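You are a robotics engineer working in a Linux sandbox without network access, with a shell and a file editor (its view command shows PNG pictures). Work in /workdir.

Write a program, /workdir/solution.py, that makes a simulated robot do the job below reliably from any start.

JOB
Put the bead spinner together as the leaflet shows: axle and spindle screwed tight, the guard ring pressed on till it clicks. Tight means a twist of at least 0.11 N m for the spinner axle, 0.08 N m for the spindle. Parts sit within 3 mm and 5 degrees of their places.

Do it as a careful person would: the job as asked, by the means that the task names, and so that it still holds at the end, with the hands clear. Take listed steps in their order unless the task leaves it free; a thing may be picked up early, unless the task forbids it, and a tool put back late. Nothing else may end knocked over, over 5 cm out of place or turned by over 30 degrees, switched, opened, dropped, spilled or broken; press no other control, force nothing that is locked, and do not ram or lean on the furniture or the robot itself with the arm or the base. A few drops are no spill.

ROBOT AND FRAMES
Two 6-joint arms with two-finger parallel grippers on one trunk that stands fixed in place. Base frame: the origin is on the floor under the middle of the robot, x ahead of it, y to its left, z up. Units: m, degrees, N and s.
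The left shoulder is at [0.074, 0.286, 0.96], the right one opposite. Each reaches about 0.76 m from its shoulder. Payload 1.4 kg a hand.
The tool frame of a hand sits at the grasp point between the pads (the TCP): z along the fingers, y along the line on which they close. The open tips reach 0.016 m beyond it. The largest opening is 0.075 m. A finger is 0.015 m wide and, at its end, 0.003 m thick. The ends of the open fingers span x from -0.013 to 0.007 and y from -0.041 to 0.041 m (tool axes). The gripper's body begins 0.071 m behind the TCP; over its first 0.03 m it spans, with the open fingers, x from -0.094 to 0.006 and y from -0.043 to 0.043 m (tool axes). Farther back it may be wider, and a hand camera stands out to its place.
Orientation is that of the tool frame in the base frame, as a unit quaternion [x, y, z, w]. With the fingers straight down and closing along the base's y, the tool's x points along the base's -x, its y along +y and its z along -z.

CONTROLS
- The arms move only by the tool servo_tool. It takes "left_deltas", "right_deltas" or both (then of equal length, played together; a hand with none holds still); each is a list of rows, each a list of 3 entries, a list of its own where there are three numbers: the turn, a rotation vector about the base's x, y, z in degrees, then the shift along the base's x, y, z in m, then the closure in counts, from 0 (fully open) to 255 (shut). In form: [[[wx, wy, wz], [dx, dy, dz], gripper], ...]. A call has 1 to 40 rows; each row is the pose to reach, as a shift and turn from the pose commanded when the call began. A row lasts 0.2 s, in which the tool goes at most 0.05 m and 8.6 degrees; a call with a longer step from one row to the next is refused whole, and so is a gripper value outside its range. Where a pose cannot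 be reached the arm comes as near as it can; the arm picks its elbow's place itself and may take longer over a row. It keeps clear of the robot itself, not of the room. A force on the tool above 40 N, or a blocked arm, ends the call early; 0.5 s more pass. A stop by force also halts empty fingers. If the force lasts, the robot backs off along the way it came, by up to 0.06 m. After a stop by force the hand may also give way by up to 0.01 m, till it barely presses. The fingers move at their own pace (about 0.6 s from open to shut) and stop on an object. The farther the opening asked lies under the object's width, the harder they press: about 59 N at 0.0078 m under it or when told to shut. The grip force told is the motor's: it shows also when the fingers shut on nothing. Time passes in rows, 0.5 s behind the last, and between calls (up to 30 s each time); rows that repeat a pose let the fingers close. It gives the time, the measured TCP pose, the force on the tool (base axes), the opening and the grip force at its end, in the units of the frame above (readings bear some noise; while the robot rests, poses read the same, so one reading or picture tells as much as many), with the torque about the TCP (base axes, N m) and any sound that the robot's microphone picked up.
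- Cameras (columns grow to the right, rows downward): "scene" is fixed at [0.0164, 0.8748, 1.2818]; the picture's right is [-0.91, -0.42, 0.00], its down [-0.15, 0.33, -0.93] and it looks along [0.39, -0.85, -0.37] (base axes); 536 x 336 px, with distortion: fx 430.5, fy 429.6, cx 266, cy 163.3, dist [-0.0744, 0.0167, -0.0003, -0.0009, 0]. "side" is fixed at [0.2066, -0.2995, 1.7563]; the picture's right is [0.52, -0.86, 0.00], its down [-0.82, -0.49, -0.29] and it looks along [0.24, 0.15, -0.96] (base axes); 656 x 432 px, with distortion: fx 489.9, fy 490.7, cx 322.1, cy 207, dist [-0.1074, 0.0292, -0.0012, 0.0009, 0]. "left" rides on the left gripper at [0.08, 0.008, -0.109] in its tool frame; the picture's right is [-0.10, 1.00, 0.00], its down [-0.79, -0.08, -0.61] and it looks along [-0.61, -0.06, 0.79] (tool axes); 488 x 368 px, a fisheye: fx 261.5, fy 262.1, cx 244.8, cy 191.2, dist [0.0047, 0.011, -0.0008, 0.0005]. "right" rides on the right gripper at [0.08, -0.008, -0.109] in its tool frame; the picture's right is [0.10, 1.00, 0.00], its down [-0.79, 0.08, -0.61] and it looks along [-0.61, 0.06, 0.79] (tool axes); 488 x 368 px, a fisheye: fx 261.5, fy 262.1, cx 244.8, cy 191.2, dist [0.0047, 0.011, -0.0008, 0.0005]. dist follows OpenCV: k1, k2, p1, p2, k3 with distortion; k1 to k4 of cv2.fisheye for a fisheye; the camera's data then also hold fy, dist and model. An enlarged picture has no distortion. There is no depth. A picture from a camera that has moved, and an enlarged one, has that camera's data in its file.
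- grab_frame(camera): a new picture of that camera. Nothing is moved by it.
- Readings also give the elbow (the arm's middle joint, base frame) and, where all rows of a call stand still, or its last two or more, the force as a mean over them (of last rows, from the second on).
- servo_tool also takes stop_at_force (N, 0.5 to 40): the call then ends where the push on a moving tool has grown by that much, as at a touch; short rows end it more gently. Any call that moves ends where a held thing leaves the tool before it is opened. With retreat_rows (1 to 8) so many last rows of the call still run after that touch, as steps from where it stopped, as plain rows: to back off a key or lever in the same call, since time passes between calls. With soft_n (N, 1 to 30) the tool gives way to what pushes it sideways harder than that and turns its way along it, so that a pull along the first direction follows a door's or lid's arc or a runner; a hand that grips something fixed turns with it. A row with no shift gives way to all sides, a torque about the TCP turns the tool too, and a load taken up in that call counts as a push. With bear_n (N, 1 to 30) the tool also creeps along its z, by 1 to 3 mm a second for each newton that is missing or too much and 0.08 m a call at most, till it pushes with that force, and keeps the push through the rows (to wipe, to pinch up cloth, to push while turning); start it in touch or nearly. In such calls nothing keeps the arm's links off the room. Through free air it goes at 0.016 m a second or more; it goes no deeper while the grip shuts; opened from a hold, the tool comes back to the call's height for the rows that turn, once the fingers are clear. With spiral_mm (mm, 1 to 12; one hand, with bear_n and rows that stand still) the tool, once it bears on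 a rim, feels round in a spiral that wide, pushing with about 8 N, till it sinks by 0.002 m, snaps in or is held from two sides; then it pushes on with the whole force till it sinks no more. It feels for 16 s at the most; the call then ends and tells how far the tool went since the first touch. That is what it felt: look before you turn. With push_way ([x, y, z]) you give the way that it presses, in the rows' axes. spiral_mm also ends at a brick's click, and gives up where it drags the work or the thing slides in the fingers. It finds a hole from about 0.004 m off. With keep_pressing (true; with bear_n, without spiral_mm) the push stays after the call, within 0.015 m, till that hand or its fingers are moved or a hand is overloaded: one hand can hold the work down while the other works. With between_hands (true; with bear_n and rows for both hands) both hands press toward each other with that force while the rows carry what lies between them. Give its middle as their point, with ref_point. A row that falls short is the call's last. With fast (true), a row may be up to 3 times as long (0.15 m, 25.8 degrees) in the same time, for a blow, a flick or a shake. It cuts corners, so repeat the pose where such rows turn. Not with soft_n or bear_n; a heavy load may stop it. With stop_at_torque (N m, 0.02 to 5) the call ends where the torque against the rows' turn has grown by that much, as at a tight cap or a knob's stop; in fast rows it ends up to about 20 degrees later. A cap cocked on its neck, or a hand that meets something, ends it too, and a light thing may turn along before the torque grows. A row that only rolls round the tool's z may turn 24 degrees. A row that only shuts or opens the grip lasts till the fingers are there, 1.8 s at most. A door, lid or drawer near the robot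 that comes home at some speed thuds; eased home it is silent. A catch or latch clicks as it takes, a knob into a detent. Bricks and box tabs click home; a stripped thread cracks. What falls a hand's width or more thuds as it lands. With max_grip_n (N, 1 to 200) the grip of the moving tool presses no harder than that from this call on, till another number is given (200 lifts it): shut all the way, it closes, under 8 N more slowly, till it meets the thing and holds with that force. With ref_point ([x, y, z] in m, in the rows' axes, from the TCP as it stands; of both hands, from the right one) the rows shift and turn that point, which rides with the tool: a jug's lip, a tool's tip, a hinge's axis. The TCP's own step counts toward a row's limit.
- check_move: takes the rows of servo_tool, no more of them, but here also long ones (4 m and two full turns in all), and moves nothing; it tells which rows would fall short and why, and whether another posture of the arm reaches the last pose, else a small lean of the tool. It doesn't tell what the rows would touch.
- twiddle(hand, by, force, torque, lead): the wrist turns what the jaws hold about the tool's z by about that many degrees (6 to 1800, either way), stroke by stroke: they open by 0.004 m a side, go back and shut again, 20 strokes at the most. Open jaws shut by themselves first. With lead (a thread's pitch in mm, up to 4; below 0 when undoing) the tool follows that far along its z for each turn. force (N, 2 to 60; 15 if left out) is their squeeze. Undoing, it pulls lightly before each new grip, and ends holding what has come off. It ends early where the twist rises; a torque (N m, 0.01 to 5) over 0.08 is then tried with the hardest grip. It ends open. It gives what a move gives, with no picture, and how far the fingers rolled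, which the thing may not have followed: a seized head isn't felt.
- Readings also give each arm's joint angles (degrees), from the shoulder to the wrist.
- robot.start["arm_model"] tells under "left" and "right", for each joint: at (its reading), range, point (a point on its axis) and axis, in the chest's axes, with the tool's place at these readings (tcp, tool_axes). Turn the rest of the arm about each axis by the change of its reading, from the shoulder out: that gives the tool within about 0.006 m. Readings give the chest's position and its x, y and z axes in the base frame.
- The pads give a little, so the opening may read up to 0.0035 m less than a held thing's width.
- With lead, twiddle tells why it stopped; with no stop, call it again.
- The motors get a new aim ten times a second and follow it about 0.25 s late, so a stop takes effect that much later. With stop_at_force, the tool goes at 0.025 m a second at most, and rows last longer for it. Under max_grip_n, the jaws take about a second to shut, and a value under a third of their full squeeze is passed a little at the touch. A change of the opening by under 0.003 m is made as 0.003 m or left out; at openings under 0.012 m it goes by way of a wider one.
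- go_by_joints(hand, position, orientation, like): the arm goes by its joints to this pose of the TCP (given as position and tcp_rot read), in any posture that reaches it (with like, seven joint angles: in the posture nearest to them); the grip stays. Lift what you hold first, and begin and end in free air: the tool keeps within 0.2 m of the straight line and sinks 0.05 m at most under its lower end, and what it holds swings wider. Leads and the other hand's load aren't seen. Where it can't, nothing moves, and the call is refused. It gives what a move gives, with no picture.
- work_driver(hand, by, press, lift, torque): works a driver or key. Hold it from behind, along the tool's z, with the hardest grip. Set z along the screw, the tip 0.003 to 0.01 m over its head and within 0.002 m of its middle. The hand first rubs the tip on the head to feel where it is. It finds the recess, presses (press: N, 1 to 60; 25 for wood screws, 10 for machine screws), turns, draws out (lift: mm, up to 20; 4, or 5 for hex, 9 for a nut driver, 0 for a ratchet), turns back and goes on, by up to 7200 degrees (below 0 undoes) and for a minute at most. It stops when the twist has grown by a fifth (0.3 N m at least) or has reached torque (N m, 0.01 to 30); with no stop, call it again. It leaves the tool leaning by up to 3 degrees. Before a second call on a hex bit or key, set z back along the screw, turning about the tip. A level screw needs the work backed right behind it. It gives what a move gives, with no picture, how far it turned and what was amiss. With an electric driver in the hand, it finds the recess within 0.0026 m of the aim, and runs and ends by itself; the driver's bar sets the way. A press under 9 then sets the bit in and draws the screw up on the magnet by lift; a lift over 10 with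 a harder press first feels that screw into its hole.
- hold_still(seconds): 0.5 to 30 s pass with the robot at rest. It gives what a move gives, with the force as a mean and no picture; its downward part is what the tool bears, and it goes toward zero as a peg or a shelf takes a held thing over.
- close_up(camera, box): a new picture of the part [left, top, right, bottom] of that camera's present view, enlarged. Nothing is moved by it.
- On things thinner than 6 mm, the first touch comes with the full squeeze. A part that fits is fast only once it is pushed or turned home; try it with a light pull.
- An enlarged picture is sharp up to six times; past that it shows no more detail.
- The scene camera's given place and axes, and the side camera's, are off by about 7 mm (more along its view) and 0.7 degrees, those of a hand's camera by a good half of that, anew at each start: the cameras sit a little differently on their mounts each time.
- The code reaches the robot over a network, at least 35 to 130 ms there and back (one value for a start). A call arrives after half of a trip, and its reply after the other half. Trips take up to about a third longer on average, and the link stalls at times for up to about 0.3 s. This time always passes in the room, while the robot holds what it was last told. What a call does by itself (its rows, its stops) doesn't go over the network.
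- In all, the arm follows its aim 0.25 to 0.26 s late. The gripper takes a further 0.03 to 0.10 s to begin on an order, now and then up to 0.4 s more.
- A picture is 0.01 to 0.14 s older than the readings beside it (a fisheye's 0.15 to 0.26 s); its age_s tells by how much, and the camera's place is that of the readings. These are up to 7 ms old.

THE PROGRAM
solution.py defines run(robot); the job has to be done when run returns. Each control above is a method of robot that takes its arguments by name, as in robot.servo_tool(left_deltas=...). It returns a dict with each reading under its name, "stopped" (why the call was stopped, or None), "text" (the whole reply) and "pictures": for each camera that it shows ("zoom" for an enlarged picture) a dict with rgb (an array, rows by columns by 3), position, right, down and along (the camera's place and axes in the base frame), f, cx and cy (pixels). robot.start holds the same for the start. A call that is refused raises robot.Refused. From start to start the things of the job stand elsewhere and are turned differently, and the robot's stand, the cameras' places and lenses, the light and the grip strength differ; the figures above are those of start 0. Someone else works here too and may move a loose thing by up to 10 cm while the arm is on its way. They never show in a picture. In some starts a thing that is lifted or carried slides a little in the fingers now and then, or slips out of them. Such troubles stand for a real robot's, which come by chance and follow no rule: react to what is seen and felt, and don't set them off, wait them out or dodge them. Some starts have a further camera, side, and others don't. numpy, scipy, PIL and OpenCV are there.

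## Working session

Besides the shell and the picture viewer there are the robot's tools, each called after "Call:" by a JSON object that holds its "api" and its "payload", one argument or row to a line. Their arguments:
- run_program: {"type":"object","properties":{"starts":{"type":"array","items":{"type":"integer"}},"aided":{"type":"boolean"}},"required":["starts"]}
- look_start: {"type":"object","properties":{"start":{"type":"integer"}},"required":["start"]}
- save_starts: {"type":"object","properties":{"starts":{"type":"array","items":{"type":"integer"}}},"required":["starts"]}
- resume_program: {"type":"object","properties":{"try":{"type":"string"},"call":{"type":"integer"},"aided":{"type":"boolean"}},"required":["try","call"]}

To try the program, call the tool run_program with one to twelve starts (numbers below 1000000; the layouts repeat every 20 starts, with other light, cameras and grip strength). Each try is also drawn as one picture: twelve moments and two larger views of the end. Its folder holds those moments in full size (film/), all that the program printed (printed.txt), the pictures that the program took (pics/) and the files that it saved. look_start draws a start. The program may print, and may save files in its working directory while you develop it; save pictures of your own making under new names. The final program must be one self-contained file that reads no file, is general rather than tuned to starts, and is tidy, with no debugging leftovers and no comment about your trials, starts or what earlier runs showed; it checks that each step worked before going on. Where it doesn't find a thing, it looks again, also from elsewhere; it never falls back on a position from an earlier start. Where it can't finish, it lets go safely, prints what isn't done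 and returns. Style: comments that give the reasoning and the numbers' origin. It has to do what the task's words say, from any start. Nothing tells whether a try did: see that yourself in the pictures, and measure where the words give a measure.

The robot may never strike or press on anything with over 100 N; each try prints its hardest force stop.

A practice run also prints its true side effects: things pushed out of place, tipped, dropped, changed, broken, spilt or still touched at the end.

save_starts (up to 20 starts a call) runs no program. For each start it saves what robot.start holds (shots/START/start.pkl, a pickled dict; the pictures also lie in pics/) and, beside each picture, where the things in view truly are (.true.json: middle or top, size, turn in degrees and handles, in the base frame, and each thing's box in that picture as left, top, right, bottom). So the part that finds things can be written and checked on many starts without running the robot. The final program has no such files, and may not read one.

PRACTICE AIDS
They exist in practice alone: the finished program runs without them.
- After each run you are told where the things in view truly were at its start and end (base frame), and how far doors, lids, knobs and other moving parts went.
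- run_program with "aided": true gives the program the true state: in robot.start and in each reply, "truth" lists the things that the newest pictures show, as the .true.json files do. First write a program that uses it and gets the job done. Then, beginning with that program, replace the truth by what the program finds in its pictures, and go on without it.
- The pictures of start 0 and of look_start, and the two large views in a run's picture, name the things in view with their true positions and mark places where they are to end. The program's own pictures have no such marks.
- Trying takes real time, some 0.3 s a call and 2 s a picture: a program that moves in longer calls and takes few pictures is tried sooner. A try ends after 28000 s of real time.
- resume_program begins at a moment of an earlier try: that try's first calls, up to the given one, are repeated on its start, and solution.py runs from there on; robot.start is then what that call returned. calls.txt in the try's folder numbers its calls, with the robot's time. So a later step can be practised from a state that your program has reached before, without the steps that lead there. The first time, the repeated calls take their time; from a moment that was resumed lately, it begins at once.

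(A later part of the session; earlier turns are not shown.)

```bash
cd /workdir && cat src/h_job.py; cat dev/lab.py dev/z1.py dev/z2.py
```

```text
# ---------------------------------------------------------------- the job

class Job(Bench):
    """The leaflet's steps. Each can be called again after a trouble, and goes on from where it is."""

    def __init__(self, robot):
        super().__init__(robot)
        self.robot = robot

    def holder_of(self, part, *how):
        """The hand that has the part; it is looked for and fetched if need be."""
        if not self.holder(part):
            self.locate(part)
            self.fetch(part, *how)
        return self.holder(part)

    def locate(self, part):
        for _ in range(2):
            if self.place(part) is None:
                self.survey()
        if self.place(part) is None:
            raise Trouble(f"the {part.name} is not to be seen")
        return self.place(part)

    def mount(self, part, mark, mouth, sink, heights, release, proud, turn=None):
        """Put a part in at a mouth so far above its seat, first by the sink and then in steps till it
        is at the height for its release; let go, and see that it rests so proud of the seat (all in mm)."""
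        hand = self.holder_of(part)
        if turn is None:
            turn = self.best_turn(hand, all_round(pose(part.seat + max(release, 5) * MM * Z)),
                                  (mouth + heights[0] - release) * MM)
        depths = np.linspace(sink, mouth - release, int((mouth - release - sink) / 8 + 1.9))
        self.put_in(hand, turn, mark, part.seat + mouth * MM * Z, depths * MM, np.array(heights) * MM)
        self.leave(hand, part, part.opening, proud * MM)

    def leave(self, hand, part, opening, proud=0.0):
        """Let go of a part and check it. From higher up, a tall one's base is out of the picture."""
        first = 0.012 if part.base else part.standoff
        self.let_go(hand, opening, first)
        self.confirm(hand, part, proud)
        if first < part.standoff:
            hand.go(raised(hand.meant, part.standoff - first))

    def on_axle(self):
        """What stands on the foot's insert so far, as a mark to steer by."""
        members = [part for part in (self.axle, *self.stack) if part.mounted]
        return Stack([(part.shape, part.seat[2] - self.axle.seat[2]) for part in members]), pose(self.axle.seat)

    def run_down(self, part, height, degrees, squeeze, push):
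        """Turn a part down its thread stroke by stroke, holding it at this height (mm)."""
        grips = [grip((0, 0, height), lean, (0, 0, 9)) for lean in (10, 20, 30, 40, 50)]
        _, side, tool, stroke = self.space(part, push=push).longest_stroke(
            self.hands, self.place(part), grips, 0.028, 130)
        hand, place = self.approach(side, part, tool, 0.028)
        start = hand.meant
        for _ in range(int(np.ceil(degrees / stroke))):
            way = arc(start, place[:3, 3], -stroke)
            hand.queue_grip(0)
            hand.queue(way, -push * Z, PAD)
            hand.queue(way[-1:])
            hand.queue_grip(part.width + 0.012)
            hand.queue(arc(way[-1], place[:3, 3], stroke))
        hand.play(max_grip_n=squeeze)
        self.leave(hand, part, 0.028)

    def tighten(self, hand, part, centre, stroke, step, push, twist, extra, gives=lambda: False):
        """Turn in small steps till the wrist feels this twist, then some steps more. What the
        joints' friction adds to the reading is first found with open fingers."""
        start, opening = hand.meant, hand.opening
        for _ in range(int(600 / stroke)):
            hand.follow(arc(start, centre, -4))
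            idle, left = hand.twist(4), None
            hand.shut(60)
            if not hand.is_holding:
                raise Trouble(f"the fingers missed the {part.name}")
            for count in range(int((stroke - 4) / step)):
                hand.press(arc(hand.meant, centre, -step), push, PAD)
                if left is None and (hand.twist(1) - idle > twist - 0.03 and hand.twist(4) - idle > twist
                                     or count % 3 == 2 and gives()):
                    left = extra + 1
                left = left and left - 1
                if left == 0:
                    return
            hand.open(opening)
            hand.follow(arc(hand.meant, centre, wrap(bearing_of(start[:3, 1]) - bearing_of(hand.meant[:3, 1]))))
            hand.go(start)
        part.proud = 2 * MM
        raise Trouble(f"the {part.name} does not get tight")

    def stand_axle_up(self):
        """A lying axle can only be taken across, and level fingers bring the camera down to the
        table. So it is let go aslant in the needle's wide hole, where it rights itself on its collar."""
        axle = self.axle
        grips = [grip((0, 0, 34), lean, (0, 0, 12)) for lean in range(62, 95, 6)]
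        goals = [pose(NEEDLE_HOLE - 3 * MM * Z, rot(Z, heading) @ rot(Y, tilt))
                 for heading in range(0, 360, 15) for tilt in (5, 15, 25)]
        hand = self.holder_of(axle, grips, goals)
        self.put_in(hand, self.best_turn(hand, goals, 0.04), (FOOT, pose()), NEEDLE_HOLE, [3 * MM], [0.03, 0.01])
        self.let_go(hand, axle.opening, axle.standoff)
        axle.place = pose(carry(self.foot, NEEDLE_HOLE - 8.5 * MM * Z))

    def screw_in_axle(self):
        axle = self.axle
        if not axle.mounted:
            hand = self.holder(axle)
            if angle(hand.held[:3, 2], -Z) > 65 if hand else self.locate(axle)[2, 2] < 0.9:
                self.stand_axle_up()
            self.mount(axle, (FOOT, pose()), 8.5, 3.8, (30, 8), 4.7, 4.7)
        if axle.proud:
            # The thread is 4.1 turns long. A light grip slips on the shaft when the collar has landed.
            self.run_down(axle, 37, 1620, 18, 6)
        # The collar gives the leverage, and 11 N on it hold the foot on the table up to 0.3 N m.
        grips = [grip((lean / 15 - 5.5, 0, 12.5), lean, CORNER / MM) for lean in (10, 20, 30, 40)]
        _, side, tool, stroke = self.space(axle, push=11).longest_stroke(
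            self.hands, raised(self.seat(axle), 5 * MM), grips, 0.045, 70)
        hand, place = self.approach(side, axle, raised(tool, -5 * MM), 0.045)
        heading = self.foot[:3, 0]

        def foot_turns():
            self.calibration.foot_may_have_moved(1 * MM, 3)
            return self.sight(hand)[1] and angle(self.foot[:3, 0], heading) > 4

        self.tighten(hand, axle, place[:3, 3], stroke, 5, 11, 0.2, 1, foot_turns)
        self.calibration.foot_may_have_moved(2 * MM, 2)
        self.leave(hand, axle, 0.045)

    def slide_on(self, part):
        # It is let go a little above its seat, where the fingertips still clear the collar.
        mouth = (self.axle.seat[2] + AXLE.height - part.seat[2]) / MM
        self.mount(part, self.on_axle(), mouth, 5.5, (30, 8), 4, 0)

    def lay_spindle_ready(self):
        """Bowl and ring may leave no room to turn the spindle round, so that is done before."""
        self.locate(self.spindle)
        self.bowl.mounted = self.ring.mounted = True
        way = self.ways_to_fetch(self.spindle)
        self.bowl.mounted = self.ring.mounted = False
        if not way(self.spindle.place):
            self.lay_ready(self.spindle, way)

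    def set_bowl(self):
        # The bowl hides the axle from close by. Its bore meets the upper bearing 30 mm above its seat.
        self.mount(self.bowl, self.on_axle(), 33, 10, (62,), 0, 0)

    def press_ring_on(self):
        ring = self.ring
        if not ring.mounted:
            self.mount(ring, (BOWL, pose(self.bowl.seat)), 6.6, 5.6, (45, 12), 1, 1)
        # The ends of both fingers press on the collar's rim, on the near side, where the arm is stiffer.
        end, opening = np.array([1, 0, 15.3]), 0.066
        grips = [grip((-21, 0, RING.height / MM + 6), lean, end) for lean in range(5, 35, 5)]
        space = self.space(ring, push=20)
        _, side, tool = cheapest([(cost, side, tool) for side in self.hands for held in grips for cost, tool
                                  in space.ways(side, all_round(self.place(ring)), held, opening, ring.standoff)],
                                 "no arm has room over the guard ring")
        hand, _ = self.approach(side, ring, tool, opening)
        touch = raised(hand.meant, -6 * MM)
        hand.lower(touch, 2, end * MM)
        # The bowl rocks toward the hand under it, so a push along the bowl's axis leans away.
        for force in range(4, 35, 2):
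            free = self.attempt(hand.press, [touch], force, end * MM, 0.15)
            ring.fast = "snap" in hand.reply["text"]
            if ring.fast or not free:
                break
        hand.queue([touch if free else hand.tool])
        hand.go(raised(touch, ring.standoff))
        if not ring.fast:
            raise Trouble("the guard ring did not click")
        self.confirm(hand, ring, 0.0)

    def screw_on_spindle(self):
        spindle, ring = self.spindle, self.ring
        if not spindle.mounted:
            self.mount(spindle, (RING, pose(ring.seat)), 11, 4.5, (40, 10), 6.5, 6)
        if spindle.proud:
            # The thread is 6 turns long. Pressed down, the bowl's bearings drag more than it does.
            self.run_down(spindle, 51, 2500, 40, 9)
        # To tighten it, one hand brakes the bowl with 9 N on the ring's flange while the other turns.
        # Both lean far back, since the fingers' roots are wide.
        brakes = [grip((-45, 0, 11.5 + 5), lean, CORNER / MM) for lean in (55, 65)]
        grips = [grip((0, 0, 52), lean, (0, 0, 8)) for lean in (62, 72, 82)]
        space, plans = self.space(ring, push=9), []
        for side, held in itertools.product(self.hands, brakes):
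            for cost, tool in space.ways(side, all_round(self.place(ring)), held, 0.01, ring.standoff):
                if cost < 6 and 45 < ARM_SIGN[side] * bearing_of(tool[:3, 2]) < 110:
                    # Either hand may be 0.01 m off before it has looked at its part.
                    beside = self.space(spindle, [carry(tool, gripper(0.01)) + 0.02 * way
                                                  for way in (X, -X, Y, -Y, Z, -Z)])
                    turn = beside.longest_stroke([OTHER[side]], self.place(spindle), grips, 0.034, 60,
                                                 spindle.standoff, apart_from=tool)
                    plans += [(cost + turn[0], side, tool, *turn[2:])] if turn else []
        _, side, brake, tool, stroke = cheapest(plans, "the hands have no room to tighten the spindle")
        holder, _ = self.approach(side, ring, brake, 0.01)
        holder.lower(raised(holder.meant, -7 * MM), 9, CORNER, 0.3)
        hand, place = self.approach(OTHER[side], spindle, tool, 0.034, alone=False)
        # Past 0.16 N m the bowl slips in the ring, so some steps more do the thread no harm.
        self.tighten(hand, spindle, place[:3, 3], stroke, 4, 2, 0.11, 3)
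        self.let_go(hand, 0.034, spindle.standoff)
        self.park(hand)
        holder.queue([holder.tool])
        holder.go(raised(holder.tool, ring.standoff))
        self.confirm(holder, spindle, 0.0)

    def see_hook(self):
        """How far the needle's hook is turned from the x axis of its place. The stem may hide it, and
        a printed line behind it may pass for wire, but neither happens from two sides at once."""
        needle, scores, tools = self.needle, 0, []
        while len(tools) < 3:
            hand = self.hand_over(carry(self.place(needle), STEM[-1]), tools)
            tools.append(hand.meant)
            if needle.mounted:
                self.sight(hand)
            place = self.place(needle)
            doubt = rest_spread(NEEDLE, place, 6 * MM, 2 * MM) + spread(0, [1.5, 1.5, 0])
            fit = self.look(hand, NEEDLE, place, doubt, needle, carry(place, STEM[15]))
            if fit.support < 0.35:
                self.lose(needle)
            if not needle.mounted:
                needle.place = settled(NEEDLE, needle.rests, fit.pose)
            scores = scores + hook_scores(fit.view, fit.pose)
            best = HOOK_TURNS[scores.argmax()]
            off = wrap(HOOK_TURNS - best)
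            if len(tools) > 1 and scores.max() > max(2, scores[abs(off) > 25].max() + 4):
                return best + np.average(off, weights=np.exp((scores - scores.max()) / 0.4) * (abs(off) < 12))
        raise Trouble("the needle's hook is not to be seen")

    def next_needle_move(self, hook):
        """The first of the moves that end with the needle in the foot and its hook along the foot's y.

        The hook must stay between the fingers or ahead of them, so one grip can't always turn it
        far enough. Gives side, grip, the grip's turn about the needle, whether it goes to the foot,
        and the turn at which it ends. Turns are counted in tens of degrees."""
        needle, space = self.needle, self.space(self.needle)
        places = {True: self.seat(needle)} | ({} if needle.mounted else {False: needle.place})
        moves = []
        for side, held in itertools.product(self.hands, needle.grips):
            clear = [not in_gripper(carry(held @ pose(r=rot(Z, hook + 10 * k)), HOOK), needle.width, 1.5 * MM).any()
                     for k in range(36)]
            poses = [(cost, in_foot, k) for in_foot, place in places.items() for k, (cost, _) in enumerate(
                space.ways(side, all_round(place, range(0, 360, 10)), held, needle.opening, needle.standoff)) if cost < 3]
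            moves += [(a[0] + b[0] + 1, clear, *a[1:], side, held, *b[1:]) for a in poses for b in poses
                      if b[1] > a[1] or b[1] == a[1] and places[a[1]][2, 2] > 0.9]

        @functools.cache
        def best(in_foot, turned_by, most):
            options = []
            for cost, clear, here, first, side, held, there, last in moves:
                if here == in_foot and clear[(turned_by - first) % 36]:
                    after = (turned_by + last - first) % 36
                    if there and abs(wrap(hook + 10 * after - 90)) <= 5:
                        options.append((cost, side, held, first, there, last + wrap(90 - hook) / 10 - wrap(10 * after) / 10))
                    elif most > 1:
                        options.append((cost + (best(there, after, most - 1) or [np.inf])[0], side, held, first, there, last))
            return cheapest(options)

        return cheapest([best(needle.mounted, 0, 3) or [np.inf]], "no arm can turn the needle as it has to stand")[1:]

    def stand_needle(self):
        needle, turn = self.needle, None
        for _ in range(8):
            if self.holder(needle):
                self.mount(needle, (FOOT, pose()), 15.5, 7, (30, 8), 0, 0, turn)
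            self.locate(needle)
            hook = self.see_hook()
            if needle.mounted and abs(wrap(hook - 90)) < 2.5:
                needle.fast = True
                return
            side, held, first, to_foot, last = self.next_needle_move(hook)
            tool = self.place(needle) @ pose(r=rot(Z, 10 * first)) @ inv(held)
            if to_foot and not needle.mounted:
                self.take(needle, side, tool, held, needle.width, needle.opening)
                turn = self.foot[:3, :3] @ rot(Z, 10 * last)
            else:
                hand, place = self.approach(side, needle, tool, needle.opening)
                hand.shut(20)
                hand.follow(arc(hand.meant, place[:3, 3], wrap(10 * (last - first))))
                self.let_go(hand, needle.opening, needle.standoff)
        raise Trouble("the needle's hook does not stay as the leaflet shows it")

    def recover(self, keep):
        """Get the hands out into free air. A part that is still held is kept, or laid on the table."""
        self.calibration.foot_may_have_moved(4 * MM, 3)
        for hand in self.hands.values():
            hand.rows = []
            if hand.part and not hand.is_holding or not hand.part and hand.closure == 255:
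                hand.open(min(hand.opening + 0.015, WIDEST))
                hand.part = None
            if hand.tool[2, 3] < 0.93:
                self.shunned.append((hand.side, hand.tool))
                hand.queue([hand.tool])
                hand.follow(sweep(hand.side, [hand.joints, overhead(hand.side, hand.tool, hand.tool[2, 3] + 0.05)]))
            if hand.part and not keep:
                self.put_aside(hand)

    def steps(self):
        first, sleeve, second = self.stack
        return [("find the parts", self.survey), ("screw the axle in", self.screw_in_axle),
                ("slide the first bearing on", lambda: self.slide_on(first)),
                ("slide the sleeve on", lambda: self.slide_on(sleeve)),
                ("slide the second bearing on", lambda: self.slide_on(second)),
                ("lay the spindle ready", self.lay_spindle_ready),
                ("set the bowl on", self.set_bowl), ("press the guard ring on", self.press_ring_on),
                ("screw the spindle on", self.screw_on_spindle), ("stand the needle in the foot", self.stand_needle)]

    def attempt(self, action, *arguments):
        """Whether an action ran without trouble."""
        try:
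            action(*arguments)
            return True
        except (Trouble, self.robot.Refused) as trouble:
            print("Trouble:", trouble)
            return False

    def do(self, step):
        self.shunned = []
        for count in range(6):
            if self.attempt(step):
                return True
            self.attempt(self.recover, count % 2 == 0)
            if count == 2:
                self.attempt(self.survey)
        return False


def run(robot):
    job = Job(robot)
    left = job.steps()
    while left and job.do(left[0][1]):
        left.pop(0)
    for hand in job.hands.values():
        job.attempt(job.park, hand)
    print("Not done: " + "; ".join(name for name, _ in left) if left else "The bead spinner is put together.")


# ---- development helpers
import pickle,time,sys,os,traceback
np.set_printoptions(precision=2,suppress=True,linewidth=170)
def overlay(fits,scale=1,gamma=0.8,view=None):
    v=view or fits[0].view;im=cv2.resize((255*(v.lens['rgb']/255.)**gamma).astype(np.uint8),None,fx=scale,fy=scale,interpolation=cv2.INTER_CUBIC)
    for k,f in enumerate(fits):
        p,uv,n,c=f.outline()
        if len(p)<2: continue
        g,ok=f.edges(uv,n,c,3)
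        for u,o,gg in zip(uv,ok,g):
            x,y=(int(round(t)) for t in (u+.5)*scale-.5)
            cv2.rectangle(im,(x,y),(x+1,y+1),(0,255,255) if o and abs(gg)<1.3 else (255,0,255),-1)
        cv2.putText(im,'%.2f/%d'%(f.support,f.count),(30,28+14*k),0,0.45,(255,255,0),1)
    return im
NPIC=[0];SPY=[]
def keep(im,tag=''):
    im=np.ascontiguousarray(im);cv2.putText(im,tag,(30,14),0,0.45,(255,255,0),1);cv2.imwrite('o%03d.jpg'%NPIC[0],im[...,::-1]);NPIC[0]+=1;return NPIC[0]-1
def mm(d): return np.round(np.array(d)*([1e3]*3+[1]*3)[:len(d)],1)
def log(*a):
    if SPY:
        with open('log.txt','a') as f: print('%4d %6.1f'%(SPY[0].n,SPY[0].t),*a,file=f)
class Spy:
    """wraps the robot: remembers truths and texts"""
    def __init__(s,robot,n=0): SPY[:]=[s];s._r=robot;s.start=robot.start;s.Refused=robot.Refused;s.truth={};s._see(robot.start);s.f=open('replies.txt','w');s.t=robot.start.get('t',0);s.n=n
    def _see(s,r):
        seen={}
        for t in r.get('truth') or []: seen.setdefault(t['name'],[]).append(t)
        s.truth.update(seen);s.seen=seen
    def __getattr__(s,n):
        def call(**k):
            s.n+=1;r=getattr(s._r,n)(**k)
            if r.get('truth'): s._see(r)
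            s.t=r.get('t',s.t)
            s.f.write('--- %d %s %s\n%s\n'%(s.n,n,{a:(b if 'deltas' not in a else (len(b),np.round(b[-1][0],1),np.round(np.array(b[-1][1])*1e3,1),b[-1][2])) for a,b in k.items()},r['text'][:1500]));s.f.flush()
            odd=[l for l in r['text'].split('\n') if not l.startswith(('left_','right_','chest','t:','left joints','right joints','stops so far'))]
            if odd and n in('servo_tool','hold_still'): log('SAID',' | '.join(odd)[:250])
            return r
        return call
def tell(*names):
    r=SPY[0]
    return ' '.join('T:%s %s y%d t%d z%s'%(n[-6:],t['centre'][:2],t['yaw'],t['tilt'],t['foot_top_z'][0]) for n in names for t in r.seen.get(n,[]))
SHAPES={k:v for k,v in list(globals().items()) if k.isupper() and hasattr(v,'outline')}
def shape_name(sh): return next((k for k,v in SHAPES.items() if v is sh),type(sh).__name__)
class Pk(pickle.Pickler):
    def persistent_id(s,o):
        if isinstance(o,Spy): return 'robot'
        if isinstance(o,type) and o.__name__ in globals() and globals()[o.__name__] is o: return 'class:'+o.__name__
        if hasattr(o,'outline') and not isinstance(o,type) and shape_name(o) in SHAPES: return shape_name(o)
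class Upk(pickle.Unpickler):
    def persistent_load(s,k): return (SPY[0] if SPY else None) if k=='robot' else globals()[k[6:]] if k.startswith('class:') else SHAPES[k]
def save(o,path,mode='wb'):
    with open(path,mode) as f: Pk(f).dump(o)
def restore(path):
    with open(path,'rb') as f: return Upk(f).load()
def dump(job,name):
    r=SPY[0];save(dict(job=job,start=r.start,n=r.n),'job_%s.pkl'%name);log('DUMP',name)
def undump(robot,path):
    r=Spy(robot);d=restore(path);r.start=d['start'];r.n=d['n'];fresh={p.name:p for p in kit()}
    for p in d['job'].parts: p.__dict__.update({k:v for k,v in fresh[p.name].__dict__.items() if k not in('place','mounted','proud','fast','base')});p.base=fresh[p.name].base and d['job'].ring
    return d['job']
def record(f,tag):
    if not SPY: return
    v=f.view;k=keep(overlay([f]),tag)
    save(dict(lens=v.lens,tint=v.tint,tool=v.tool,mount=v.mount,opening=v.opening,shape=f.shape,guess=f.guess,spread=np.linalg.inv(f.prior),covers=f.covers,pose=f.pose,support=f.support,truth=SPY[0].seen,tag=tag),'fit%03d.pkl'%k)
    log('  o%03d'%k,tag,'%.2f/%d s%.1f'%(f.support,f.count,f.surprise),mm(difference(f.guess,f.pose)))
def wrap_method(cls,name,after):
    old=getattr(cls,name)
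    def new(s,*a,**k):
        r=old(s,*a,**k);after(s,r,*a,**k);return r
    setattr(cls,name,new)
wrap_method(Bench,'look',lambda s,f,hand,shape,*a,**k:record(f,hand.side[0]+' '+shape_name(shape)))
wrap_method(Calibration,'observe',lambda s,r,hand,f:record(f,hand.side[0]+' sight'))
def _found(s,r,views):
    log('FOUND foot',mm(s.foot[:3,3])[:2],round(s.calibration.state[26]),'rack',None if s.rack is None else mm(s.rack[:3,3])[:2],*['%s %s'%(p.name[-6:],None if p.place is None else (*np.int32(mm(carry(p.place,p.shape.middle))).tolist(),int(bearing_of(p.place[:3,2])),int(angle(p.place[:3,2],Z)))) for p in s.parts if not p.mounted])
    if SPY: save(dict(views=views,job=s,truth=SPY[0].truth),'survey%d.pkl'%s.surveys)
wrap_method(Bench,'find_all',_found)
def _plan(s,r,side,part,tool,*a,**k): log('AT',part.name,side,'hd %d lean %d room %d'%(bearing_of(-tool[:3,0]+tool[:3,2]),angle(tool[:3,2],-Z),joint_room(side,tool)),'miss',mm(difference(r[0].tool,r[0].meant))[:3])
wrap_method(Bench,'approach',_plan)
def _insp(s,r,part,hand=None): log('INSPECTED',part.name,mm(carry(part.place,part.shape.middle)),int(bearing_of(part.place[:3,2])),int(angle(part.place[:3,2],Z)),tell(TRUE[part.name]))
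wrap_method(Bench,'inspect',_insp)
wrap_method(Hand,'shut',lambda s,r,*a:log('shut',s.side,s.opening))
wrap_method(Hand,'twist',lambda s,r,n:log('twist',n,round(r,2),tell('spinner axle' if s.opening>.02 else 'spindle'),tell('spinner foot' if s.opening>.02 else 'spinner bowl')))
def _press(s,r,path,force,at,slant=0):
    if s.part: log('press',force,'short',mm(carry(s.tool,at)-carry(path[-1],at)))
wrap_method(Hand,'press',_press)
TRUE={'axle':'spinner axle','first bearing':'ball bearing','second bearing':'ball bearing','sleeve':'spacer sleeve','bowl':'spinner bowl','guard ring':'guard ring','spindle':'spindle','needle':'beading needle'}
wrap_method(Bench,'confirm',lambda s,r,hand,part,proud:log('CONFIRMED',part.name,tell(TRUE[part.name],'spinner foot')))
wrap_method(Job,'see_hook',lambda s,r:log('HOOK',round(r,1),'world',round(wrap(r+bearing_of(s.place(s.needle)[:3,0])),1),tell('beading needle','spinner foot')))
wrap_method(Job,'next_needle_move',lambda s,r,h:log('MOVE',r[0],'lean',round(angle(r[1][:3,2],-Z)),r[2:]))
_attempt=Job.attempt
def attempt(s,action,*a):
    def spy(*a):
        try: action(*a)
        except (Trouble,s.robot.Refused) as e: log('TROUBLE',e,[(f.name,f.lineno) for f in traceback.extract_tb(e.__traceback__)][1:]);raise
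    return _attempt(s,spy,*a)
Job.attempt=attempt
def drive(job,first=0,last=99,only=None):
    for i,(name,step) in enumerate(job.steps()):
        if first<=i<=last and (only is None or i in only):
            dump(job,str(i));log('STEP',i,name)
            if not job.do(step): print('FAILED',name);break
    dump(job,'end')
    for hand in job.hands.values(): job.attempt(job.park,hand)
def _play(s,r,**k):
    if np.linalg.norm(s.push)>3 and not s.part and s.closure<255: log('push',np.round(s.push,1),'felt',s.reply[s.side+'_wrist_force'],'short',mm(difference(s.meant,s.tool)),'lead',mm([np.linalg.norm((chain(s.side,s.aim)[0]-chain(s.side,s.read)[0])[:3,3])]),tell('guard ring'))
wrap_method(Hand,'play',_play)
_hs=hook_scores
def hook_scores(view,place):
    r=_hs(view,place);b=HOOK_TURNS[r.argmax()];log('hookview',b,round(r.max(),1),round(r[abs(wrap(HOOK_TURNS-b))>25].max(),1),'hd',round(bearing_of(view.tool[:3,1])-90));return r
def run(robot): drive(Job(Spy(robot)))

def run(robot):
    job=undump(robot,'/workdir/runs/045_start17/job_end.pkl')
    drive(job,8,9)
```

```bash
cd /workdir && cat src/b_vision.py
```

```text
# ---------------------------------------------------------------- pictures

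# Colours are told by log(red / green) and log(blue / green), counted from the table's green.
# That takes out shade, exposure and each camera's cast. Given: the middle and the spread.
COLOURS = {"table": (0.0, 0.0, 0.08, 0.10), "grey": (0.24, 0.10, 0.11, 0.14),
           "dark wood": (0.57, -0.10, 0.18, 0.20), "pale wood": (0.50, -0.27, 0.13, 0.19),
           "brass": (0.50, -1.10, 0.22, 0.45), "red": (1.35, 0.05, 0.35, 0.25),
           "purple": (0.70, 0.85, 0.25, 0.35), "teal": (-1.15, -0.03, 0.50, 0.22)}


def likeness(features, colour):
    a, b, spread_a, spread_b = COLOURS[colour]
    d = ((features[..., 0] - a) / spread_a) ** 2 + ((features[..., 1] - b) / spread_b) ** 2
    return 1 / (1 + (d / 2.5) ** 2)


def chroma(rgb):
    """The two colour ratios and, weighted low because shadows change it, the brightness."""
    log = np.log(rgb + 4)
    return np.dstack([log[..., 0] - log[..., 1], log[..., 2] - log[..., 1], 0.25 * log.mean(2)])


def table_tint(rgb):
    c = chroma(cv2.GaussianBlur(rgb.astype(np.float32), (0, 0), 1))
    green = (c[..., 0] < -0.06) & (c[..., 0] > -0.5) & (rgb[..., 1] > 50)
    return np.float32([*np.median(c[green][:, :2], axis=0), 0])


def sample(image, uv, border=cv2.BORDER_REPLICATE):
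    """Values at pixel places of shape (rows, columns, 2)."""
    return cv2.remap(image, uv.astype(np.float32), None, cv2.INTER_LINEAR, borderMode=border)


def camera_pose(picture):
    axes = np.c_[picture["right"], picture["down"], picture["along"]]
    return pose(picture["position"], Rotation.from_matrix(axes).as_matrix())


def to_pixels(lens, p):
    """Pixels of points in the camera's frame, for a fisheye picture or an enlarged one."""
    if lens.get("model") == "fisheye":
        r = np.hypot(p[..., 0], p[..., 1]) + 1e-12
        t = np.arctan2(r, p[..., 2])
        scale = t * np.polyval([*lens["dist"][::-1], 1], t * t) / r
    else:
        scale = 1 / np.maximum(p[..., 2], 1e-3)
    return (p[..., :2] * (scale[..., None] * [lens["f"], lens.get("fy", lens["f"])])
            + [lens["cx"], lens["cy"]])


class View:
    """A hand camera's picture, with where camera and fingers were."""

    def __init__(self, picture, tint, tool, mount, opening):
        self.lens, self.tool, self.mount, self.opening = picture, tool, mount, opening
        self.rgb = cv2.GaussianBlur(picture["rgb"].astype(np.float32), (0, 0), 0.7)
        self.tint, self.features = tint, chroma(self.rgb) - tint
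        self.size = np.array(self.rgb.shape[1::-1])

    @property
    def camera(self):
        return self.tool @ self.mount

    def pixels(self, points):
        return to_pixels(self.lens, carry(inv(self.camera), points))

    def pixel_size(self, point):
        return np.linalg.norm(point - self.camera[:3, 3]) / self.lens["f"]

    def without(self, things):
        """A mask of the picture that is 0 where these things, as (shape, pose), are."""
        mask = np.ones(self.rgb.shape[:2], np.uint8)
        for shape, place in things:
            hull = cv2.convexHull(np.int32(self.pixels(carry(place, shape.surface(5 * MM)[0]))))
            cv2.fillConvexPoly(mask, hull, 0)
        return cv2.erode(mask, np.ones((9, 9)))

    def shows(self, points, margin=1 * MM):
        """Whether points are in the picture and not behind the hand's own fingers."""
        uv = self.pixels(points)
        inside = ((uv > 3) & (uv < self.size - 4)).all(-1)
        if self.opening is None:
            return inside
        eye = self.mount[:3, 3]
        rays = carry(inv(self.tool), points) - eye
        length = np.linalg.norm(rays, axis=-1, keepdims=True)
        steps = np.minimum(np.arange(0.08, 0.2, 2 * MM), length - 2 * margin)
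        walk = eye + unit(rays)[:, None] * steps[..., None]
        return inside & ~in_gripper(walk, self.opening, margin).any(1)


# ---------------------------------------------------------------- shapes and their outlines

def circle(centre, radius, step):
    """Points of a level circle, the way along it and the way outward."""
    a = np.linspace(0, 2 * np.pi, max(12, int(2 * np.pi * radius / step)), endpoint=False)
    out = np.c_[np.cos(a), np.sin(a), 0 * a]
    return centre + radius * out, np.cross(Z, out), out


def line(a, b, out, step):
    n = max(1, round(np.linalg.norm(b - a) / step))
    s = (np.arange(n)[:, None] + 0.5) / n
    return a + s * (b - a), np.tile(unit(b - a), (n, 1)), np.tile(out, (n, 1))


def box(low, high, step):
    """Points all over the faces of a box."""
    p = np.stack(np.meshgrid(*(np.linspace(a, b, int((b - a) / step) + 2) for a, b in zip(low, high))), -1)
    return p[(np.isclose(p, low) | np.isclose(p, high)).any(-1)]


def joined(pieces):
    """One list of points, ways along, ways out and colours from such pieces."""
    return (*(np.vstack([piece[k] for piece in pieces]) for k in range(3)),
            np.concatenate([[piece[3]] * len(piece[0]) for piece in pieces]))


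class Lathe:
    """A turned part. Its section is a list of (radius, height, colour of the face that follows)
    in mm, running anticlockwise."""

    def __init__(self, section):
        self.section = np.array([row[:2] for row in section]) * MM
        self.colours = [row[2] for row in section]
        self.radius, self.height = self.section.max(0)
        self.middle = self.height / 2 * Z
        self.size = np.hypot(2 * self.radius, self.height)
        self.solid = np.zeros((1100, 600), np.uint8)     # the section in cells of 0.1 mm
        cv2.fillPoly(self.solid, [np.int32(np.round(self.section * 1e4)) + [0, 1]], 1)

    @functools.cache
    def surface(self, step):
        """Points all over the part, and their colours."""
        rings = [(*circle(z * Z, r, step), colour)
                 for a, b, colour in zip(self.section, np.roll(self.section, -1, 0), self.colours)
                 for r, z in np.linspace(a, b, int(np.hypot(*(b - a)) / step) + 1, endpoint=False)]
        return joined(rings)[::3]

    def holds(self, p):
        r = np.clip(np.hypot(p[..., 0], p[..., 1]) * 1e4 + 0.5, 0, 599).astype(int)
        return self.solid[np.clip(p[..., 2] * 1e4 + 1.5, 0, 1099).astype(int), r] > 0

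    def hides(self, points, eye):
        """Whether the part lies between these points and the eye."""
        way = unit(eye - points)
        first = np.maximum(((self.middle - points) * way).sum(1) - self.size / 2, 0)
        steps = first[:, None] + np.arange(0, self.size, 0.7 * MM)
        return self.holds(points[:, None] + way[:, None] * steps[..., None]).any(1)

    def outline(self, eye, step):
        """The edges at which the part hides what is behind it, seen from the eye."""
        ends = np.roll(self.section, -1, axis=0)
        normals = unit((ends - self.section)[:, ::-1] * [1, -1])
        reach, side = np.hypot(*eye[:2]), np.arctan2(eye[1], eye[0])
        pieces = []
        for i, ((r, z), (r2, z2), (nr, nz)) in enumerate(zip(self.section, ends, normals)):
            if r > 0 and np.cross(np.r_[normals[i - 1], 0], [nr, nz, 0])[2] > 0.01:
                p, along, out = circle(z * Z, r, step)
                before, after = (n[0] * out + n[1] * Z for n in normals[[i - 1, i]])
                facing = [((eye - p) * n).sum(1) > 0 for n in (before, after)]
                for k in (0, 1):
                    edge = facing[k] & ~facing[1 - k]
                    pieces.append((p[edge], along[edge], unit(before + after)[edge],
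                                   self.colours[i - 1 + k]))
            elif self.colours[i] != self.colours[i - 1] and min(nz, normals[i - 1, 1]) > 0.99:
                pieces.append((*circle(z * Z, r, step), self.colours[i]))
            grazing = nr * r - nz * (eye[2] - z)
            if nr > 0 and abs(grazing) < nr * reach:
                for a in side + np.array([-1, 1]) * np.arccos(grazing / (nr * reach)):
                    out = np.array([np.cos(a), np.sin(a), 0])
                    pieces.append((*line(r * out + z * Z, r2 * out + z2 * Z, nr * out + nz * Z,
                                         step), self.colours[i]))
        p, along, out, colours = joined([piece for piece in pieces if len(piece[0])])
        seen = ~self.hides(p + 0.3 * MM * out + 0.5 * MM * unit(eye - p), eye)
        return p[seen], along[seen], out[seen], colours[seen]


class Stack:
    """Turned parts on one axis, given as (part, height of its lower end)."""

    def __init__(self, members):
        self.members = members
        self.height = max(shape.height + z for shape, z in members)
        self.middle = self.height / 2 * Z
        self.size = np.hypot(2 * max(shape.radius for shape, _ in members), self.height)

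    def hides(self, points, eye):
        return np.any([shape.hides(points - z * Z, eye - z * Z) for shape, z in self.members], axis=0)

    def outline(self, eye, step):
        p, along, out, colours = (np.concatenate(column) for column in zip(*(
            (p + z * Z, *rest) for shape, z in self.members
            for p, *rest in [shape.outline(eye - z * Z, step)])))
        seen = ~self.hides(p + 0.3 * MM * out + 0.5 * MM * unit(eye - p), eye)
        return p[seen], along[seen], out[seen], colours[seen]


class Block:
    """A board that stands on z = 0. Marks are circles (x, radius, colour) on its top's middle
    line; one without a colour is a hole."""

    def __init__(self, size, colour, marks=()):
        self.half, self.colour, self.marks = np.array(size) * MM / 2, colour, marks
        self.height, self.middle = 2 * self.half[2], self.half[2] * Z
        self.size = 2 * np.linalg.norm(self.half)

    @functools.cache
    def surface(self, step):
        p = box(self.middle - self.half, self.middle + self.half, step)
        colours = np.full(len(p), self.colour)
        for x, r, colour in self.marks:
            colours[np.linalg.norm(p - [x * MM, 0, self.height], axis=1) < r * MM] = colour or self.colour
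        return p, colours

    def hides(self, points, eye):
        ends = (self.middle + [-self.half, self.half] - points[:, None]) / (eye - points + 1e-12)[:, None]
        return np.maximum(ends.min(1).max(1), 0) < ends.max(1).min(1)

    def outline(self, eye, step):
        pieces = []
        for a, way in itertools.product((0, 1), (-1, 1)):
            out, run = way * np.eye(3)[a], self.half * np.eye(3)[1 - a]
            low = out * self.half
            # A side in shadow hides its lower edge, so the upper one counts too; where the side
            # shows so narrow that the two could be mistaken for each other, neither does.
            shown = self.height * np.sin(np.arctan2((eye - low) @ out, eye[2])) / step
            if not 0.3 < shown < 1:
                top = low + self.height * Z
                pieces.append((*line(top - run, top + run, out + Z, step), self.colour))
            if shown >= 1:
                pieces.append((*line(low - run, low + run, out - Z, step), self.colour))
        for x, r, colour in self.marks:
            p, along, out = circle(np.array([x * MM, 0, self.height]), r * MM, step / 2)
            pieces.append((p, along, out, colour) if colour else (p, along, -out, self.colour))
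        return joined(pieces)


# ---------------------------------------------------------------- fitting a shape to a picture

class Fit:
    """The pose at which a shape's outline lies on the edges of a picture.

    It begins at a guess whose spread (m and degrees, as a covariance) tells how far off it may
    be. Support is the share of the outline that met an edge; surprise is how far from the guess
    it ends, in spreads."""

    def __init__(self, view, shape, guess, spread, covers=()):
        self.view, self.shape, self.guess, self.covers = view, shape, guess, covers
        self.pose, self.support, self.count = guess, 0.0, 0
        self.prior, self.information = np.linalg.inv(spread), np.zeros((6, 6))
        self.pixel = pixel = view.pixel_size(carry(guess, shape.middle))
        self.step = max(4 * pixel, shape.size / 70)
        shift, turn = np.sqrt(np.diag(spread)).reshape(2, 3).max(1)
        reach = np.clip(2.5 * shift / pixel, 6, 120)
        span = np.clip(max(reach / 2, np.radians(turn) * shape.size / pixel), 6, 30)
        if reach > 12:
            self.slide(reach)
        for span in (span, span, max(5, span / 2)):
            self.search(int(span))
        for span in (4, 3, 3):
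            self.refine(span)
        off = difference(guess, self.pose)
        self.surprise = np.sqrt(off @ self.prior @ off)

    def outline(self):
        """The visible outline: points, their pixels, outward normals there, and colours."""
        eye, r = self.view.camera[:3, 3], self.pose[:3, :3]
        p, along, out, colours = self.shape.outline(carry(inv(self.pose), eye), self.step)
        p = carry(self.pose, p)
        seen = self.view.shows(p)
        for shape, place in self.covers:
            seen &= ~shape.hides(carry(inv(place), p), carry(inv(place), eye))
        p, along, out = p[seen], along[seen] @ r.T, out[seen] @ r.T
        uv = self.view.pixels(p)
        normal = unit(self.view.pixels(p + 1e-5 * along) - uv)[:, ::-1] * [1, -1]
        normal *= np.sign(((self.view.pixels(p + 1e-5 * out) - uv) * normal).sum(1))[:, None]
        return p, uv, normal, colours[seen]

    def slopes(self, p, uv, normal):
        """How far each outline point moves outward, in pixels, as the pose changes."""
        slope = np.stack([((self.view.pixels(p + 1e-5 * e) - uv) * normal).sum(1) * 1e5
                          for e in np.eye(3)], 1)
        return np.c_[slope, np.cross(p - self.pose[:3, 3], slope) * np.pi / 180]

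    def contrast(self, uv, normal, colours, gap):
        """How well places look like an edge with the part's colour inside and another outside."""
        inner = sample(self.view.features, uv - gap * normal[:, None])
        outer = sample(self.view.features, uv + gap * normal[:, None])
        strength = np.linalg.norm(inner - outer, axis=2)
        strength /= np.hypot(strength, 0.25)
        for colour in set(colours):
            rows = colours == colour
            strength[rows] *= likeness(inner[rows], colour) * (1 - 0.5 * likeness(outer[rows], colour))
        return strength

    def slide(self, reach):
        """Try the outline all over the part of the picture where it may be."""
        p, uv, normal, colours = self.outline()
        if len(p) < 8:
            return
        pitch = max(1.5, reach / 20)
        line_of = np.arange(-reach, reach + 0.1, pitch)
        shifts = np.stack(np.meshgrid(line_of, line_of), -1).reshape(-1, 2)
        score = self.contrast(uv[:, None] + shifts, normal, colours, pitch + 1)
        score = score.mean(0) * (1 - 0.2 * (shifts ** 2).sum(1) / reach ** 2)
        # The likeliest change of the pose that brings about the best shift in the picture.
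        middle = p.mean(0)
        slope = self.slopes(np.array([middle] * 2), self.view.pixels(middle), np.eye(2))
        self.pose = moved(self.pose, np.linalg.solve(self.prior + slope.T @ slope,
                                                     slope.T @ shifts[score.argmax()]))

    def search(self, span):
        """Draw many small sets of edges near the outline, and keep the pose of the set that
        the rest of the outline agrees with best."""
        p, uv, normal, colours = self.outline()
        if len(p) < 8:
            return
        s = np.arange(-span, span + 1.0)
        profile = self.contrast(uv[:, None] + normal[:, None] * s[:, None], normal, colours, 2)
        peaks = profile * (profile >= cv2.dilate(profile, np.ones((1, 5))))
        chance = peaks.ravel().astype(float) ** 3 + 1e-12
        point, offset = np.divmod(np.random.default_rng(0).choice(
            chance.size, (600, 7), p=chance / chance.sum()), len(s))
        slope, off = self.slopes(p, uv, normal), difference(self.guess, self.pose)
        rows = slope[point].transpose(0, 2, 1)
        steps = np.linalg.solve(rows @ slope[point] + self.prior,
                                rows @ s[offset][..., None] - (self.prior @ off)[:, None])[..., 0]
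        steps[0] = 0
        near = np.pad(cv2.GaussianBlur(peaks, (7, 1), 1.3), ((0, 0), (1, 1))) / 0.31
        met = near[np.arange(len(p)), np.clip(np.round(steps @ slope.T) + span + 1, 0,
                                              len(s) + 1).astype(int)]
        doubt = (((steps + off) @ self.prior) * (steps + off)).sum(1)
        self.pose = moved(self.pose, steps[(met.mean(1) - 0.002 * doubt).argmax()])

    def edges(self, uv, normal, colours, span):
        """For each outline point, the distance along its normal to the best edge, if any."""
        s = np.arange(-span, span + 0.1, 0.5)
        strength = self.contrast(uv[:, None] + normal[:, None] * s[:, None], normal, colours, 2)
        best = (strength * (1 - 0.4 * (s / span) ** 2)).argmax(1)
        # Ratios of colours pull an edge toward its darker side, so it is placed by the plain values.
        s = s[best, None] + np.arange(-2.5, 2.6, 0.5)
        at = uv[:, None] + normal[:, None] * s[..., None]
        slope = ((sample(self.view.rgb, at + 0.75 * normal[:, None])
                  - sample(self.view.rgb, at - 0.75 * normal[:, None])) ** 2).sum(2) ** 2 + 1e-9
        return (slope * s).sum(1) / slope.sum(1), strength[np.arange(len(uv)), best] > 0.12

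    def refine(self, span):
        p, uv, normal, colours = self.outline()
        self.count, self.support = len(p), 0.0
        if len(p) < 8:
            return
        gap, found = self.edges(uv, normal, colours, span)
        slope = self.slopes(p, uv, normal)
        off, step = difference(self.guess, self.pose), np.zeros(6)
        # Edges are good to half a pixel and the shapes to 0.12 mm. Neighbours share their errors,
        # so the whole outline counts as 50 measurements.
        worth = 50 / max(50, len(p)) / (0.5 ** 2 + (0.12 * MM / self.pixel) ** 2)
        for scale in (span, span / 2, span / 3, span / 4, span / 4):
            weight = worth * found / (1 + ((gap - slope @ step) / scale) ** 2) ** 2
            self.information = slope.T @ (weight[:, None] * slope)
            step = np.linalg.solve(self.information + self.prior,
                                   slope.T @ (weight * gap) - self.prior @ off)
        self.pose = moved(self.pose, step)
        self.support = np.mean(found & (np.abs(gap - slope @ step) < 1.3))


def spread(shift, turn, axes=np.eye(3), lever=np.zeros(3)):
    """The covariance of a pose that is so far off (m, degrees) along and about these axes. The
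    lever runs from the point that it turns about to its origin."""
    both = np.kron(np.eye(2), axes)
    both[:3, 3:] = np.cross(axes.T, lever).T * np.pi / 180
    return both @ np.diag(np.r_[np.broadcast_to(shift, 3), np.broadcast_to(turn, 3)] ** 2) @ both.T
```

```bash
cd /workdir && cat src/e_finding.py; cat dev/t21.py; cat dev/t15.py | head -40; cat lg.sh sm.py
```

```text
# ---------------------------------------------------------------- finding things on the table

def plan_grid(cell):
    """The part of the table's plane that the arms can work on."""
    return np.stack(np.meshgrid(np.arange(0.15, 0.78, cell), np.arange(-0.6, 0.46, cell), TABLE,
                                indexing="ij"), -1)[:, :, 0]


CELL = 2 * MM
PLAN = plan_grid(CELL)


def resting(shape, tilt=0, level=0):
    """A shape over the origin, tipped toward +x, that rests so many mm above the table."""
    r = rot(Y, tilt)
    low = (shape.surface(CELL)[0] @ r[2]).min()
    return pose((TABLE + level * MM - low) * Z - r @ shape.middle * [1, 1, 0], r)


def squared(shape, place):
    """A turned part's pose without the roll about its own axis, which no picture shows: a
    standing one is set upright, and a lying one gets its x downward."""
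    if isinstance(shape, Block):
        return pose(place[:3, 3], rot(Z, bearing_of(place[:3, 0])))
    axis = place[:3, 2]
    r = np.eye(3) if axis[2] > 0.9 else rot(Z, bearing_of(axis)) @ rot(Y, angle(axis, Z))
    return pose(carry(place, shape.middle) - r @ shape.middle, r)


def at_rest(shape, rest, place):
    """A resting pose, moved to lie under this pose and turned to its heading."""
    heading = bearing_of(place[:3, 2]) if rest[2, 2] < 0.9 else 0
    return pose(carry(place, shape.middle) * [1, 1, 0], rot(Z, heading)) @ rest


def settled(shape, rests, place):
    """The nearest pose in which a turned part can really rest."""
    ends = np.array([[0, 0, 0], shape.height * Z])
    return min((at_rest(shape, rest, place) for rest in rests),
               key=lambda rest: np.abs(carry(rest, ends) - carry(place, ends)).sum())


def stencils(shape, rest):
    """For each colour of a resting shape, a filter that answers to that colour where the shape
    has it from above, and to its lack around the shape; and the mean height of what shows."""
    p, colours = shape.surface(CELL / 2)
    p = carry(rest, p)
    order, half = np.argsort(p[:, 2]), int(shape.size / 2 / CELL) + 6
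    top = np.full((2 * half + 1,) * 2, -1)
    top[tuple(np.round(p[order, :2] / CELL).astype(int).T + half)] = order
    away = distance_transform_edt(top < 0)
    around = (away > 1.5) & (away < 4.5)
    masks = {colour: (top >= 0) & (colours[top] == colour) for colour in set(colours)}
    return ({colour: np.float32(mask / mask.sum() - 0.8 * around / around.sum())
             for colour, mask in masks.items() if mask.sum() > 15}, p[top[top >= 0], 2].mean())


def sightings(view, shape, rest, others, count=3):
    """The likeliest places of a shape that rests so, by its colours, as (score, pose)."""
    filters, level = stencils(shape, rest)
    uv, mask = view.pixels(PLAN + (level - TABLE) * Z), view.without(others)
    maps = {colour: sample(np.float32(likeness(view.features, colour) * mask), uv, cv2.BORDER_CONSTANT)
            for colour in filters}
    headings = [0] if isinstance(shape, Lathe) and rest[2, 2] > 0.9 else range(0, 360, 12)
    scores = []
    for heading in headings:
        scores.append(0)
        for colour, kernel in filters.items():
            spin = cv2.getRotationMatrix2D((len(kernel) // 2,) * 2, heading, 1)
            scores[-1] += cv2.filter2D(maps[colour], -1, cv2.warpAffine(kernel, spin, kernel.shape))
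    best, found = np.max(scores, axis=0) / len(filters), []
    for _ in range(count):
        i, j = np.unravel_index(best.argmax(), best.shape)
        if best[i, j] < 0.12:
            break
        heading = headings[np.argmax([score[i, j] for score in scores])]
        found.append((best[i, j], pose(PLAN[i, j] * [1, 1, 0], rot(Z, heading)) @ rest))
        best[np.linalg.norm(PLAN - PLAN[i, j], axis=2) < 0.6 * shape.size] = 0
    return found


def rest_spread(shape, place, shift, rise):
    """How far off a resting part may be: mostly along the table, and in its heading."""
    upright = isinstance(shape, Lathe) and place[2, 2] > 0.9
    return spread([shift, shift, rise], [1, 1, 0.01 if upright else min(8, 2 * shift / MM)])


def search(views, shape, rests, others=(), possible=lambda shape, place: True, rise=2 * MM):
    """The best fit of a shape in any of the views, with its merit; None if nothing is like it."""
    seen = [(score, place, view) for view in views for rest in rests
            for score, place in sightings(view, shape, rest, others) if possible(shape, place)]
    fits = []
    for score, place, view in sorted(seen, key=lambda s: -s[0])[:8]:
        fit = Fit(view, shape, place, rest_spread(shape, place, 4 * MM + rise, rise))
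        fit.merit = (fit.support + score) / 2 * ramp(fit.count, 8, 24)
        fits.append(fit)
    return max(fits, key=lambda fit: fit.merit, default=None)


HOOK_TURNS = np.arange(0, 360, 1.5)


def hook_scores(view, place):
    """For each turn of the needle's hook from the x axis of its handle's pose, the mm of wire that
    it accounts for. Polished wire has no colour of its own: it is a thin line unlike both its sides."""
    image, pixel = np.log(view.rgb + 12), view.pixel_size(carry(place, HOOK[0])) / MM
    shifts = np.stack(np.meshgrid(*[np.arange(-3, 3.1, 0.2)] * 2), -1).reshape(-1, 2) / pixel
    doubt = 0.2 * ((shifts * pixel) ** 2).sum(1)

    def worth(points, weight):
        uv = view.pixels(points)
        along = np.gradient(uv, axis=0)
        across = unit(along)[:, None, ::-1] * [1, -1] * 1.1 / pixel
        mid, *sides = (sample(image, uv[:, None] + shifts + k * across) for k in (0, -1, 1))
        a, b = (mid - side for side in sides)
        ridge = np.sqrt(np.maximum((a * b).sum(2), 0))
        length = np.linalg.norm(along, axis=1) * pixel * weight * view.shows(points)
        return length @ (ridge / np.hypot(ridge, 0.2) - 0.3)

    stem = carry(place, STEM)
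    stem_worth, near_stem = worth(stem[-20:], 1) - doubt, cKDTree(view.pixels(stem))
    scores = []
    for turn in HOOK_TURNS:
        hook = carry(place @ pose(r=rot(Z, turn)), HOOK)
        apart = ramp(near_stem.query(view.pixels(hook))[0] * pixel, 0.6, 1.4)
        scores.append((worth(hook, apart) + stem_worth).max() - stem_worth.max())
    return np.array(scores)


def clutter(views, known):
    """Points on whatever else stands on the table, and the table's front and left edges.

    Space is free where some view sees the green top through it. What is never seen free counts
    as 85 mm high, like the tallest parts of the other kit, and rises toward the middle of a wide
    patch as a leaning leaflet does."""
    cell, heights = 6 * MM, np.arange(0, 0.09, 0.01)
    grid = plan_grid(cell)
    free = np.zeros((len(heights), *grid.shape[:2]), bool)
    for view in views:
        green = (likeness(view.features, "table") > 0.3) & (view.rgb[..., 1] > 25)
        clear = cv2.erode(np.float32(green | (view.without(known) == 0)), np.ones((4, 4)))
        near = np.linalg.norm(grid - view.camera[:3, 3], axis=2) < 0.56
        for layer, height in zip(free, heights):
            layer |= near & (sample(clear, view.pixels(grid + height * Z), cv2.BORDER_CONSTANT) > 0.5)
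    top = grid[cv2.morphologyEx(np.uint8(free[0]), cv2.MORPH_OPEN, np.ones((5, 5))) > 0]
    front, left = np.percentile(top[:, 0], 1), np.percentile(top[:, 1], 99.5)
    tall = np.maximum(0.085, 1.3 * cell * distance_transform_edt(~free[0]))
    height = np.where(free.any(0), heights[free.argmax(0)], tall)
    height *= (grid[..., 0] > front + 0.02) & (grid[..., 1] < left - 0.02)
    height = cv2.dilate(height, np.ones((3, 3)))       # views that disagree eat into a thing
    lowest_beside = cv2.erode(height, np.ones((3, 3)))
    points = [grid[(z <= height) & (z > lowest_beside - cell) & (height > 0)] + z * Z
              for z in np.arange(cell, 0.27, cell)]
    return np.vstack(points), front, left
exec(open('/workdir/dev/synth.py').read())
class Stop(Exception): pass
def f_app(s,side,part,tool,*a,**k):
    out.append(side[0]+hd(tool));return s.hands[side],s.place(part)
def f_t(s,hand,part,c,stroke,*a): out.append(stroke);raise Stop
Bench.approach=f_app;Job.tighten=f_t;Hand.lower=lambda *a:None
for s in map(int,sys.argv[1:]):
    j=synth(s);out=[];t0=time.time()
    try: j.screw_on_spindle()
    except Stop: pass
    except Trouble as e: out.append(e)
    print(s,mm(j.seat(j.ring)[:2,3]),out,round(time.time()-t0),flush=True)
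exec(open('/workdir/dev/off.py').read())
def hd(tool): return '%d/%d'%(bearing_of(-tool[:3,0]+tool[:3,2]),angle(tool[:3,2],-Z))
def load(path):
    d=restore(path);j=d['job'] if isinstance(d,dict) else d;fresh={p.name:p for p in kit()}
    for p in j.parts: p.__dict__.update({k:v for k,v in fresh[p.name].__dict__.items() if k not in('place','mounted','proud','fast','base')});p.base=fresh[p.name].base and j.ring
    j.shunned=[]
    return j
class Stop(Exception): pass
def f_take(s,part,side,tool,held,width,opening):
    out.append('take %s %s rel%d w%d/%d'%(side[0],hd(tool),angle(held[:3,2],-Z),width*1e3,opening*1e3));h=s.hands[side];h.part,h.held=part,held;part.place=None;return h
def f_lay(s,hand,place): out.append('lay %s h%d'%(np.int32(mm(place[:2,3])),bearing_of(place[:3,2])));hand.part.place=place;hand.part=None
def f_put(s,hand,turn,mark,mouth,sink,heights):
    out.append('put %s tilt%d'%(hd(pose(r=turn)@inv(hand.held)),angle(turn[:,2],Z)));return lambda h:None
def f_go(s,hand,*a): hand.part=None
Bench.take=f_take;Bench.lay_down=f_lay;Bench.put_in=f_put;Bench.let_go=f_go;Bench.check_grip=Bench.inspect=Bench.hand_over=lambda *a:None
def f_leave(s,hand,part,*a): hand.part=None;part.mounted=True
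Job.leave=f_leave;Hand.lower=lambda *a:None
if __name__=='__main__':
  for path in sys.argv[1:]:
    j=load(path);out=[];t0=time.time()
    try:
        j.stand_axle_up();j.mount(j.axle,None,9,3.8,(30,8),5.2,5.2)
    except Trouble as e: out.append(str(e))
    print(path[-22:],' | '.join(out),round(time.time()-t0))
#!/bin/bash
# lg.sh RUN_startS [pattern] : log without pictures
grep -v "SAID stops so far: [0-9]*$" /workdir/runs/$1/log.txt | grep -E "${2:-.}" | cut -c1-${3:-200}
import sys,re,glob
for d in sorted(sum([glob.glob('/workdir/runs/%s*/log.txt'%a) for a in sys.argv[1:]],[])):
    L=open(d).read().split('\n');out=[];step=None;cur=[];pecks=0;tw=[]
    def flush():
        global cur,pecks,tw
        if step is not None and (cur or pecks or tw): out.append('%s:%s%s%s'%(step,'p%d'%pecks if pecks else '',' tw'+'/'.join(tw[:1]+tw[1:][-2:]) if tw else '',''.join(' '+c for c in cur)))
        cur=[];pecks=0;tw=[]
    last=''
    for l in L:
        m=re.search(r'STEP (\d)',l)
        if m: flush();step=m.group(1)
        if ' press 1.5' in l: pecks+=1
        if 'twist 4' in l: tw.append(l.split()[4])
        if ' push [' in l: last=re.search(r'push \[([^\]]*)\]',l).group(1).split()[-1]
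        if 'snap' in l: cur.append('snap>'+last)
        elif 'SAID' in l: cur.append('<<'+l.split('SAID')[1][:60]+'>>')
        if 'TROUBLE' in l: cur.append('!!'+l.split('TROUBLE')[1].split('[')[0][:50])
        if 'MOVE' in l: cur.append('m')
        if 'FOUND' in l and step!='0': cur.append('survey')
    flush();print(d.split('/')[-2],L[-2].split()[1] if len(L)>1 else '',' | '.join(out)[:900])
```

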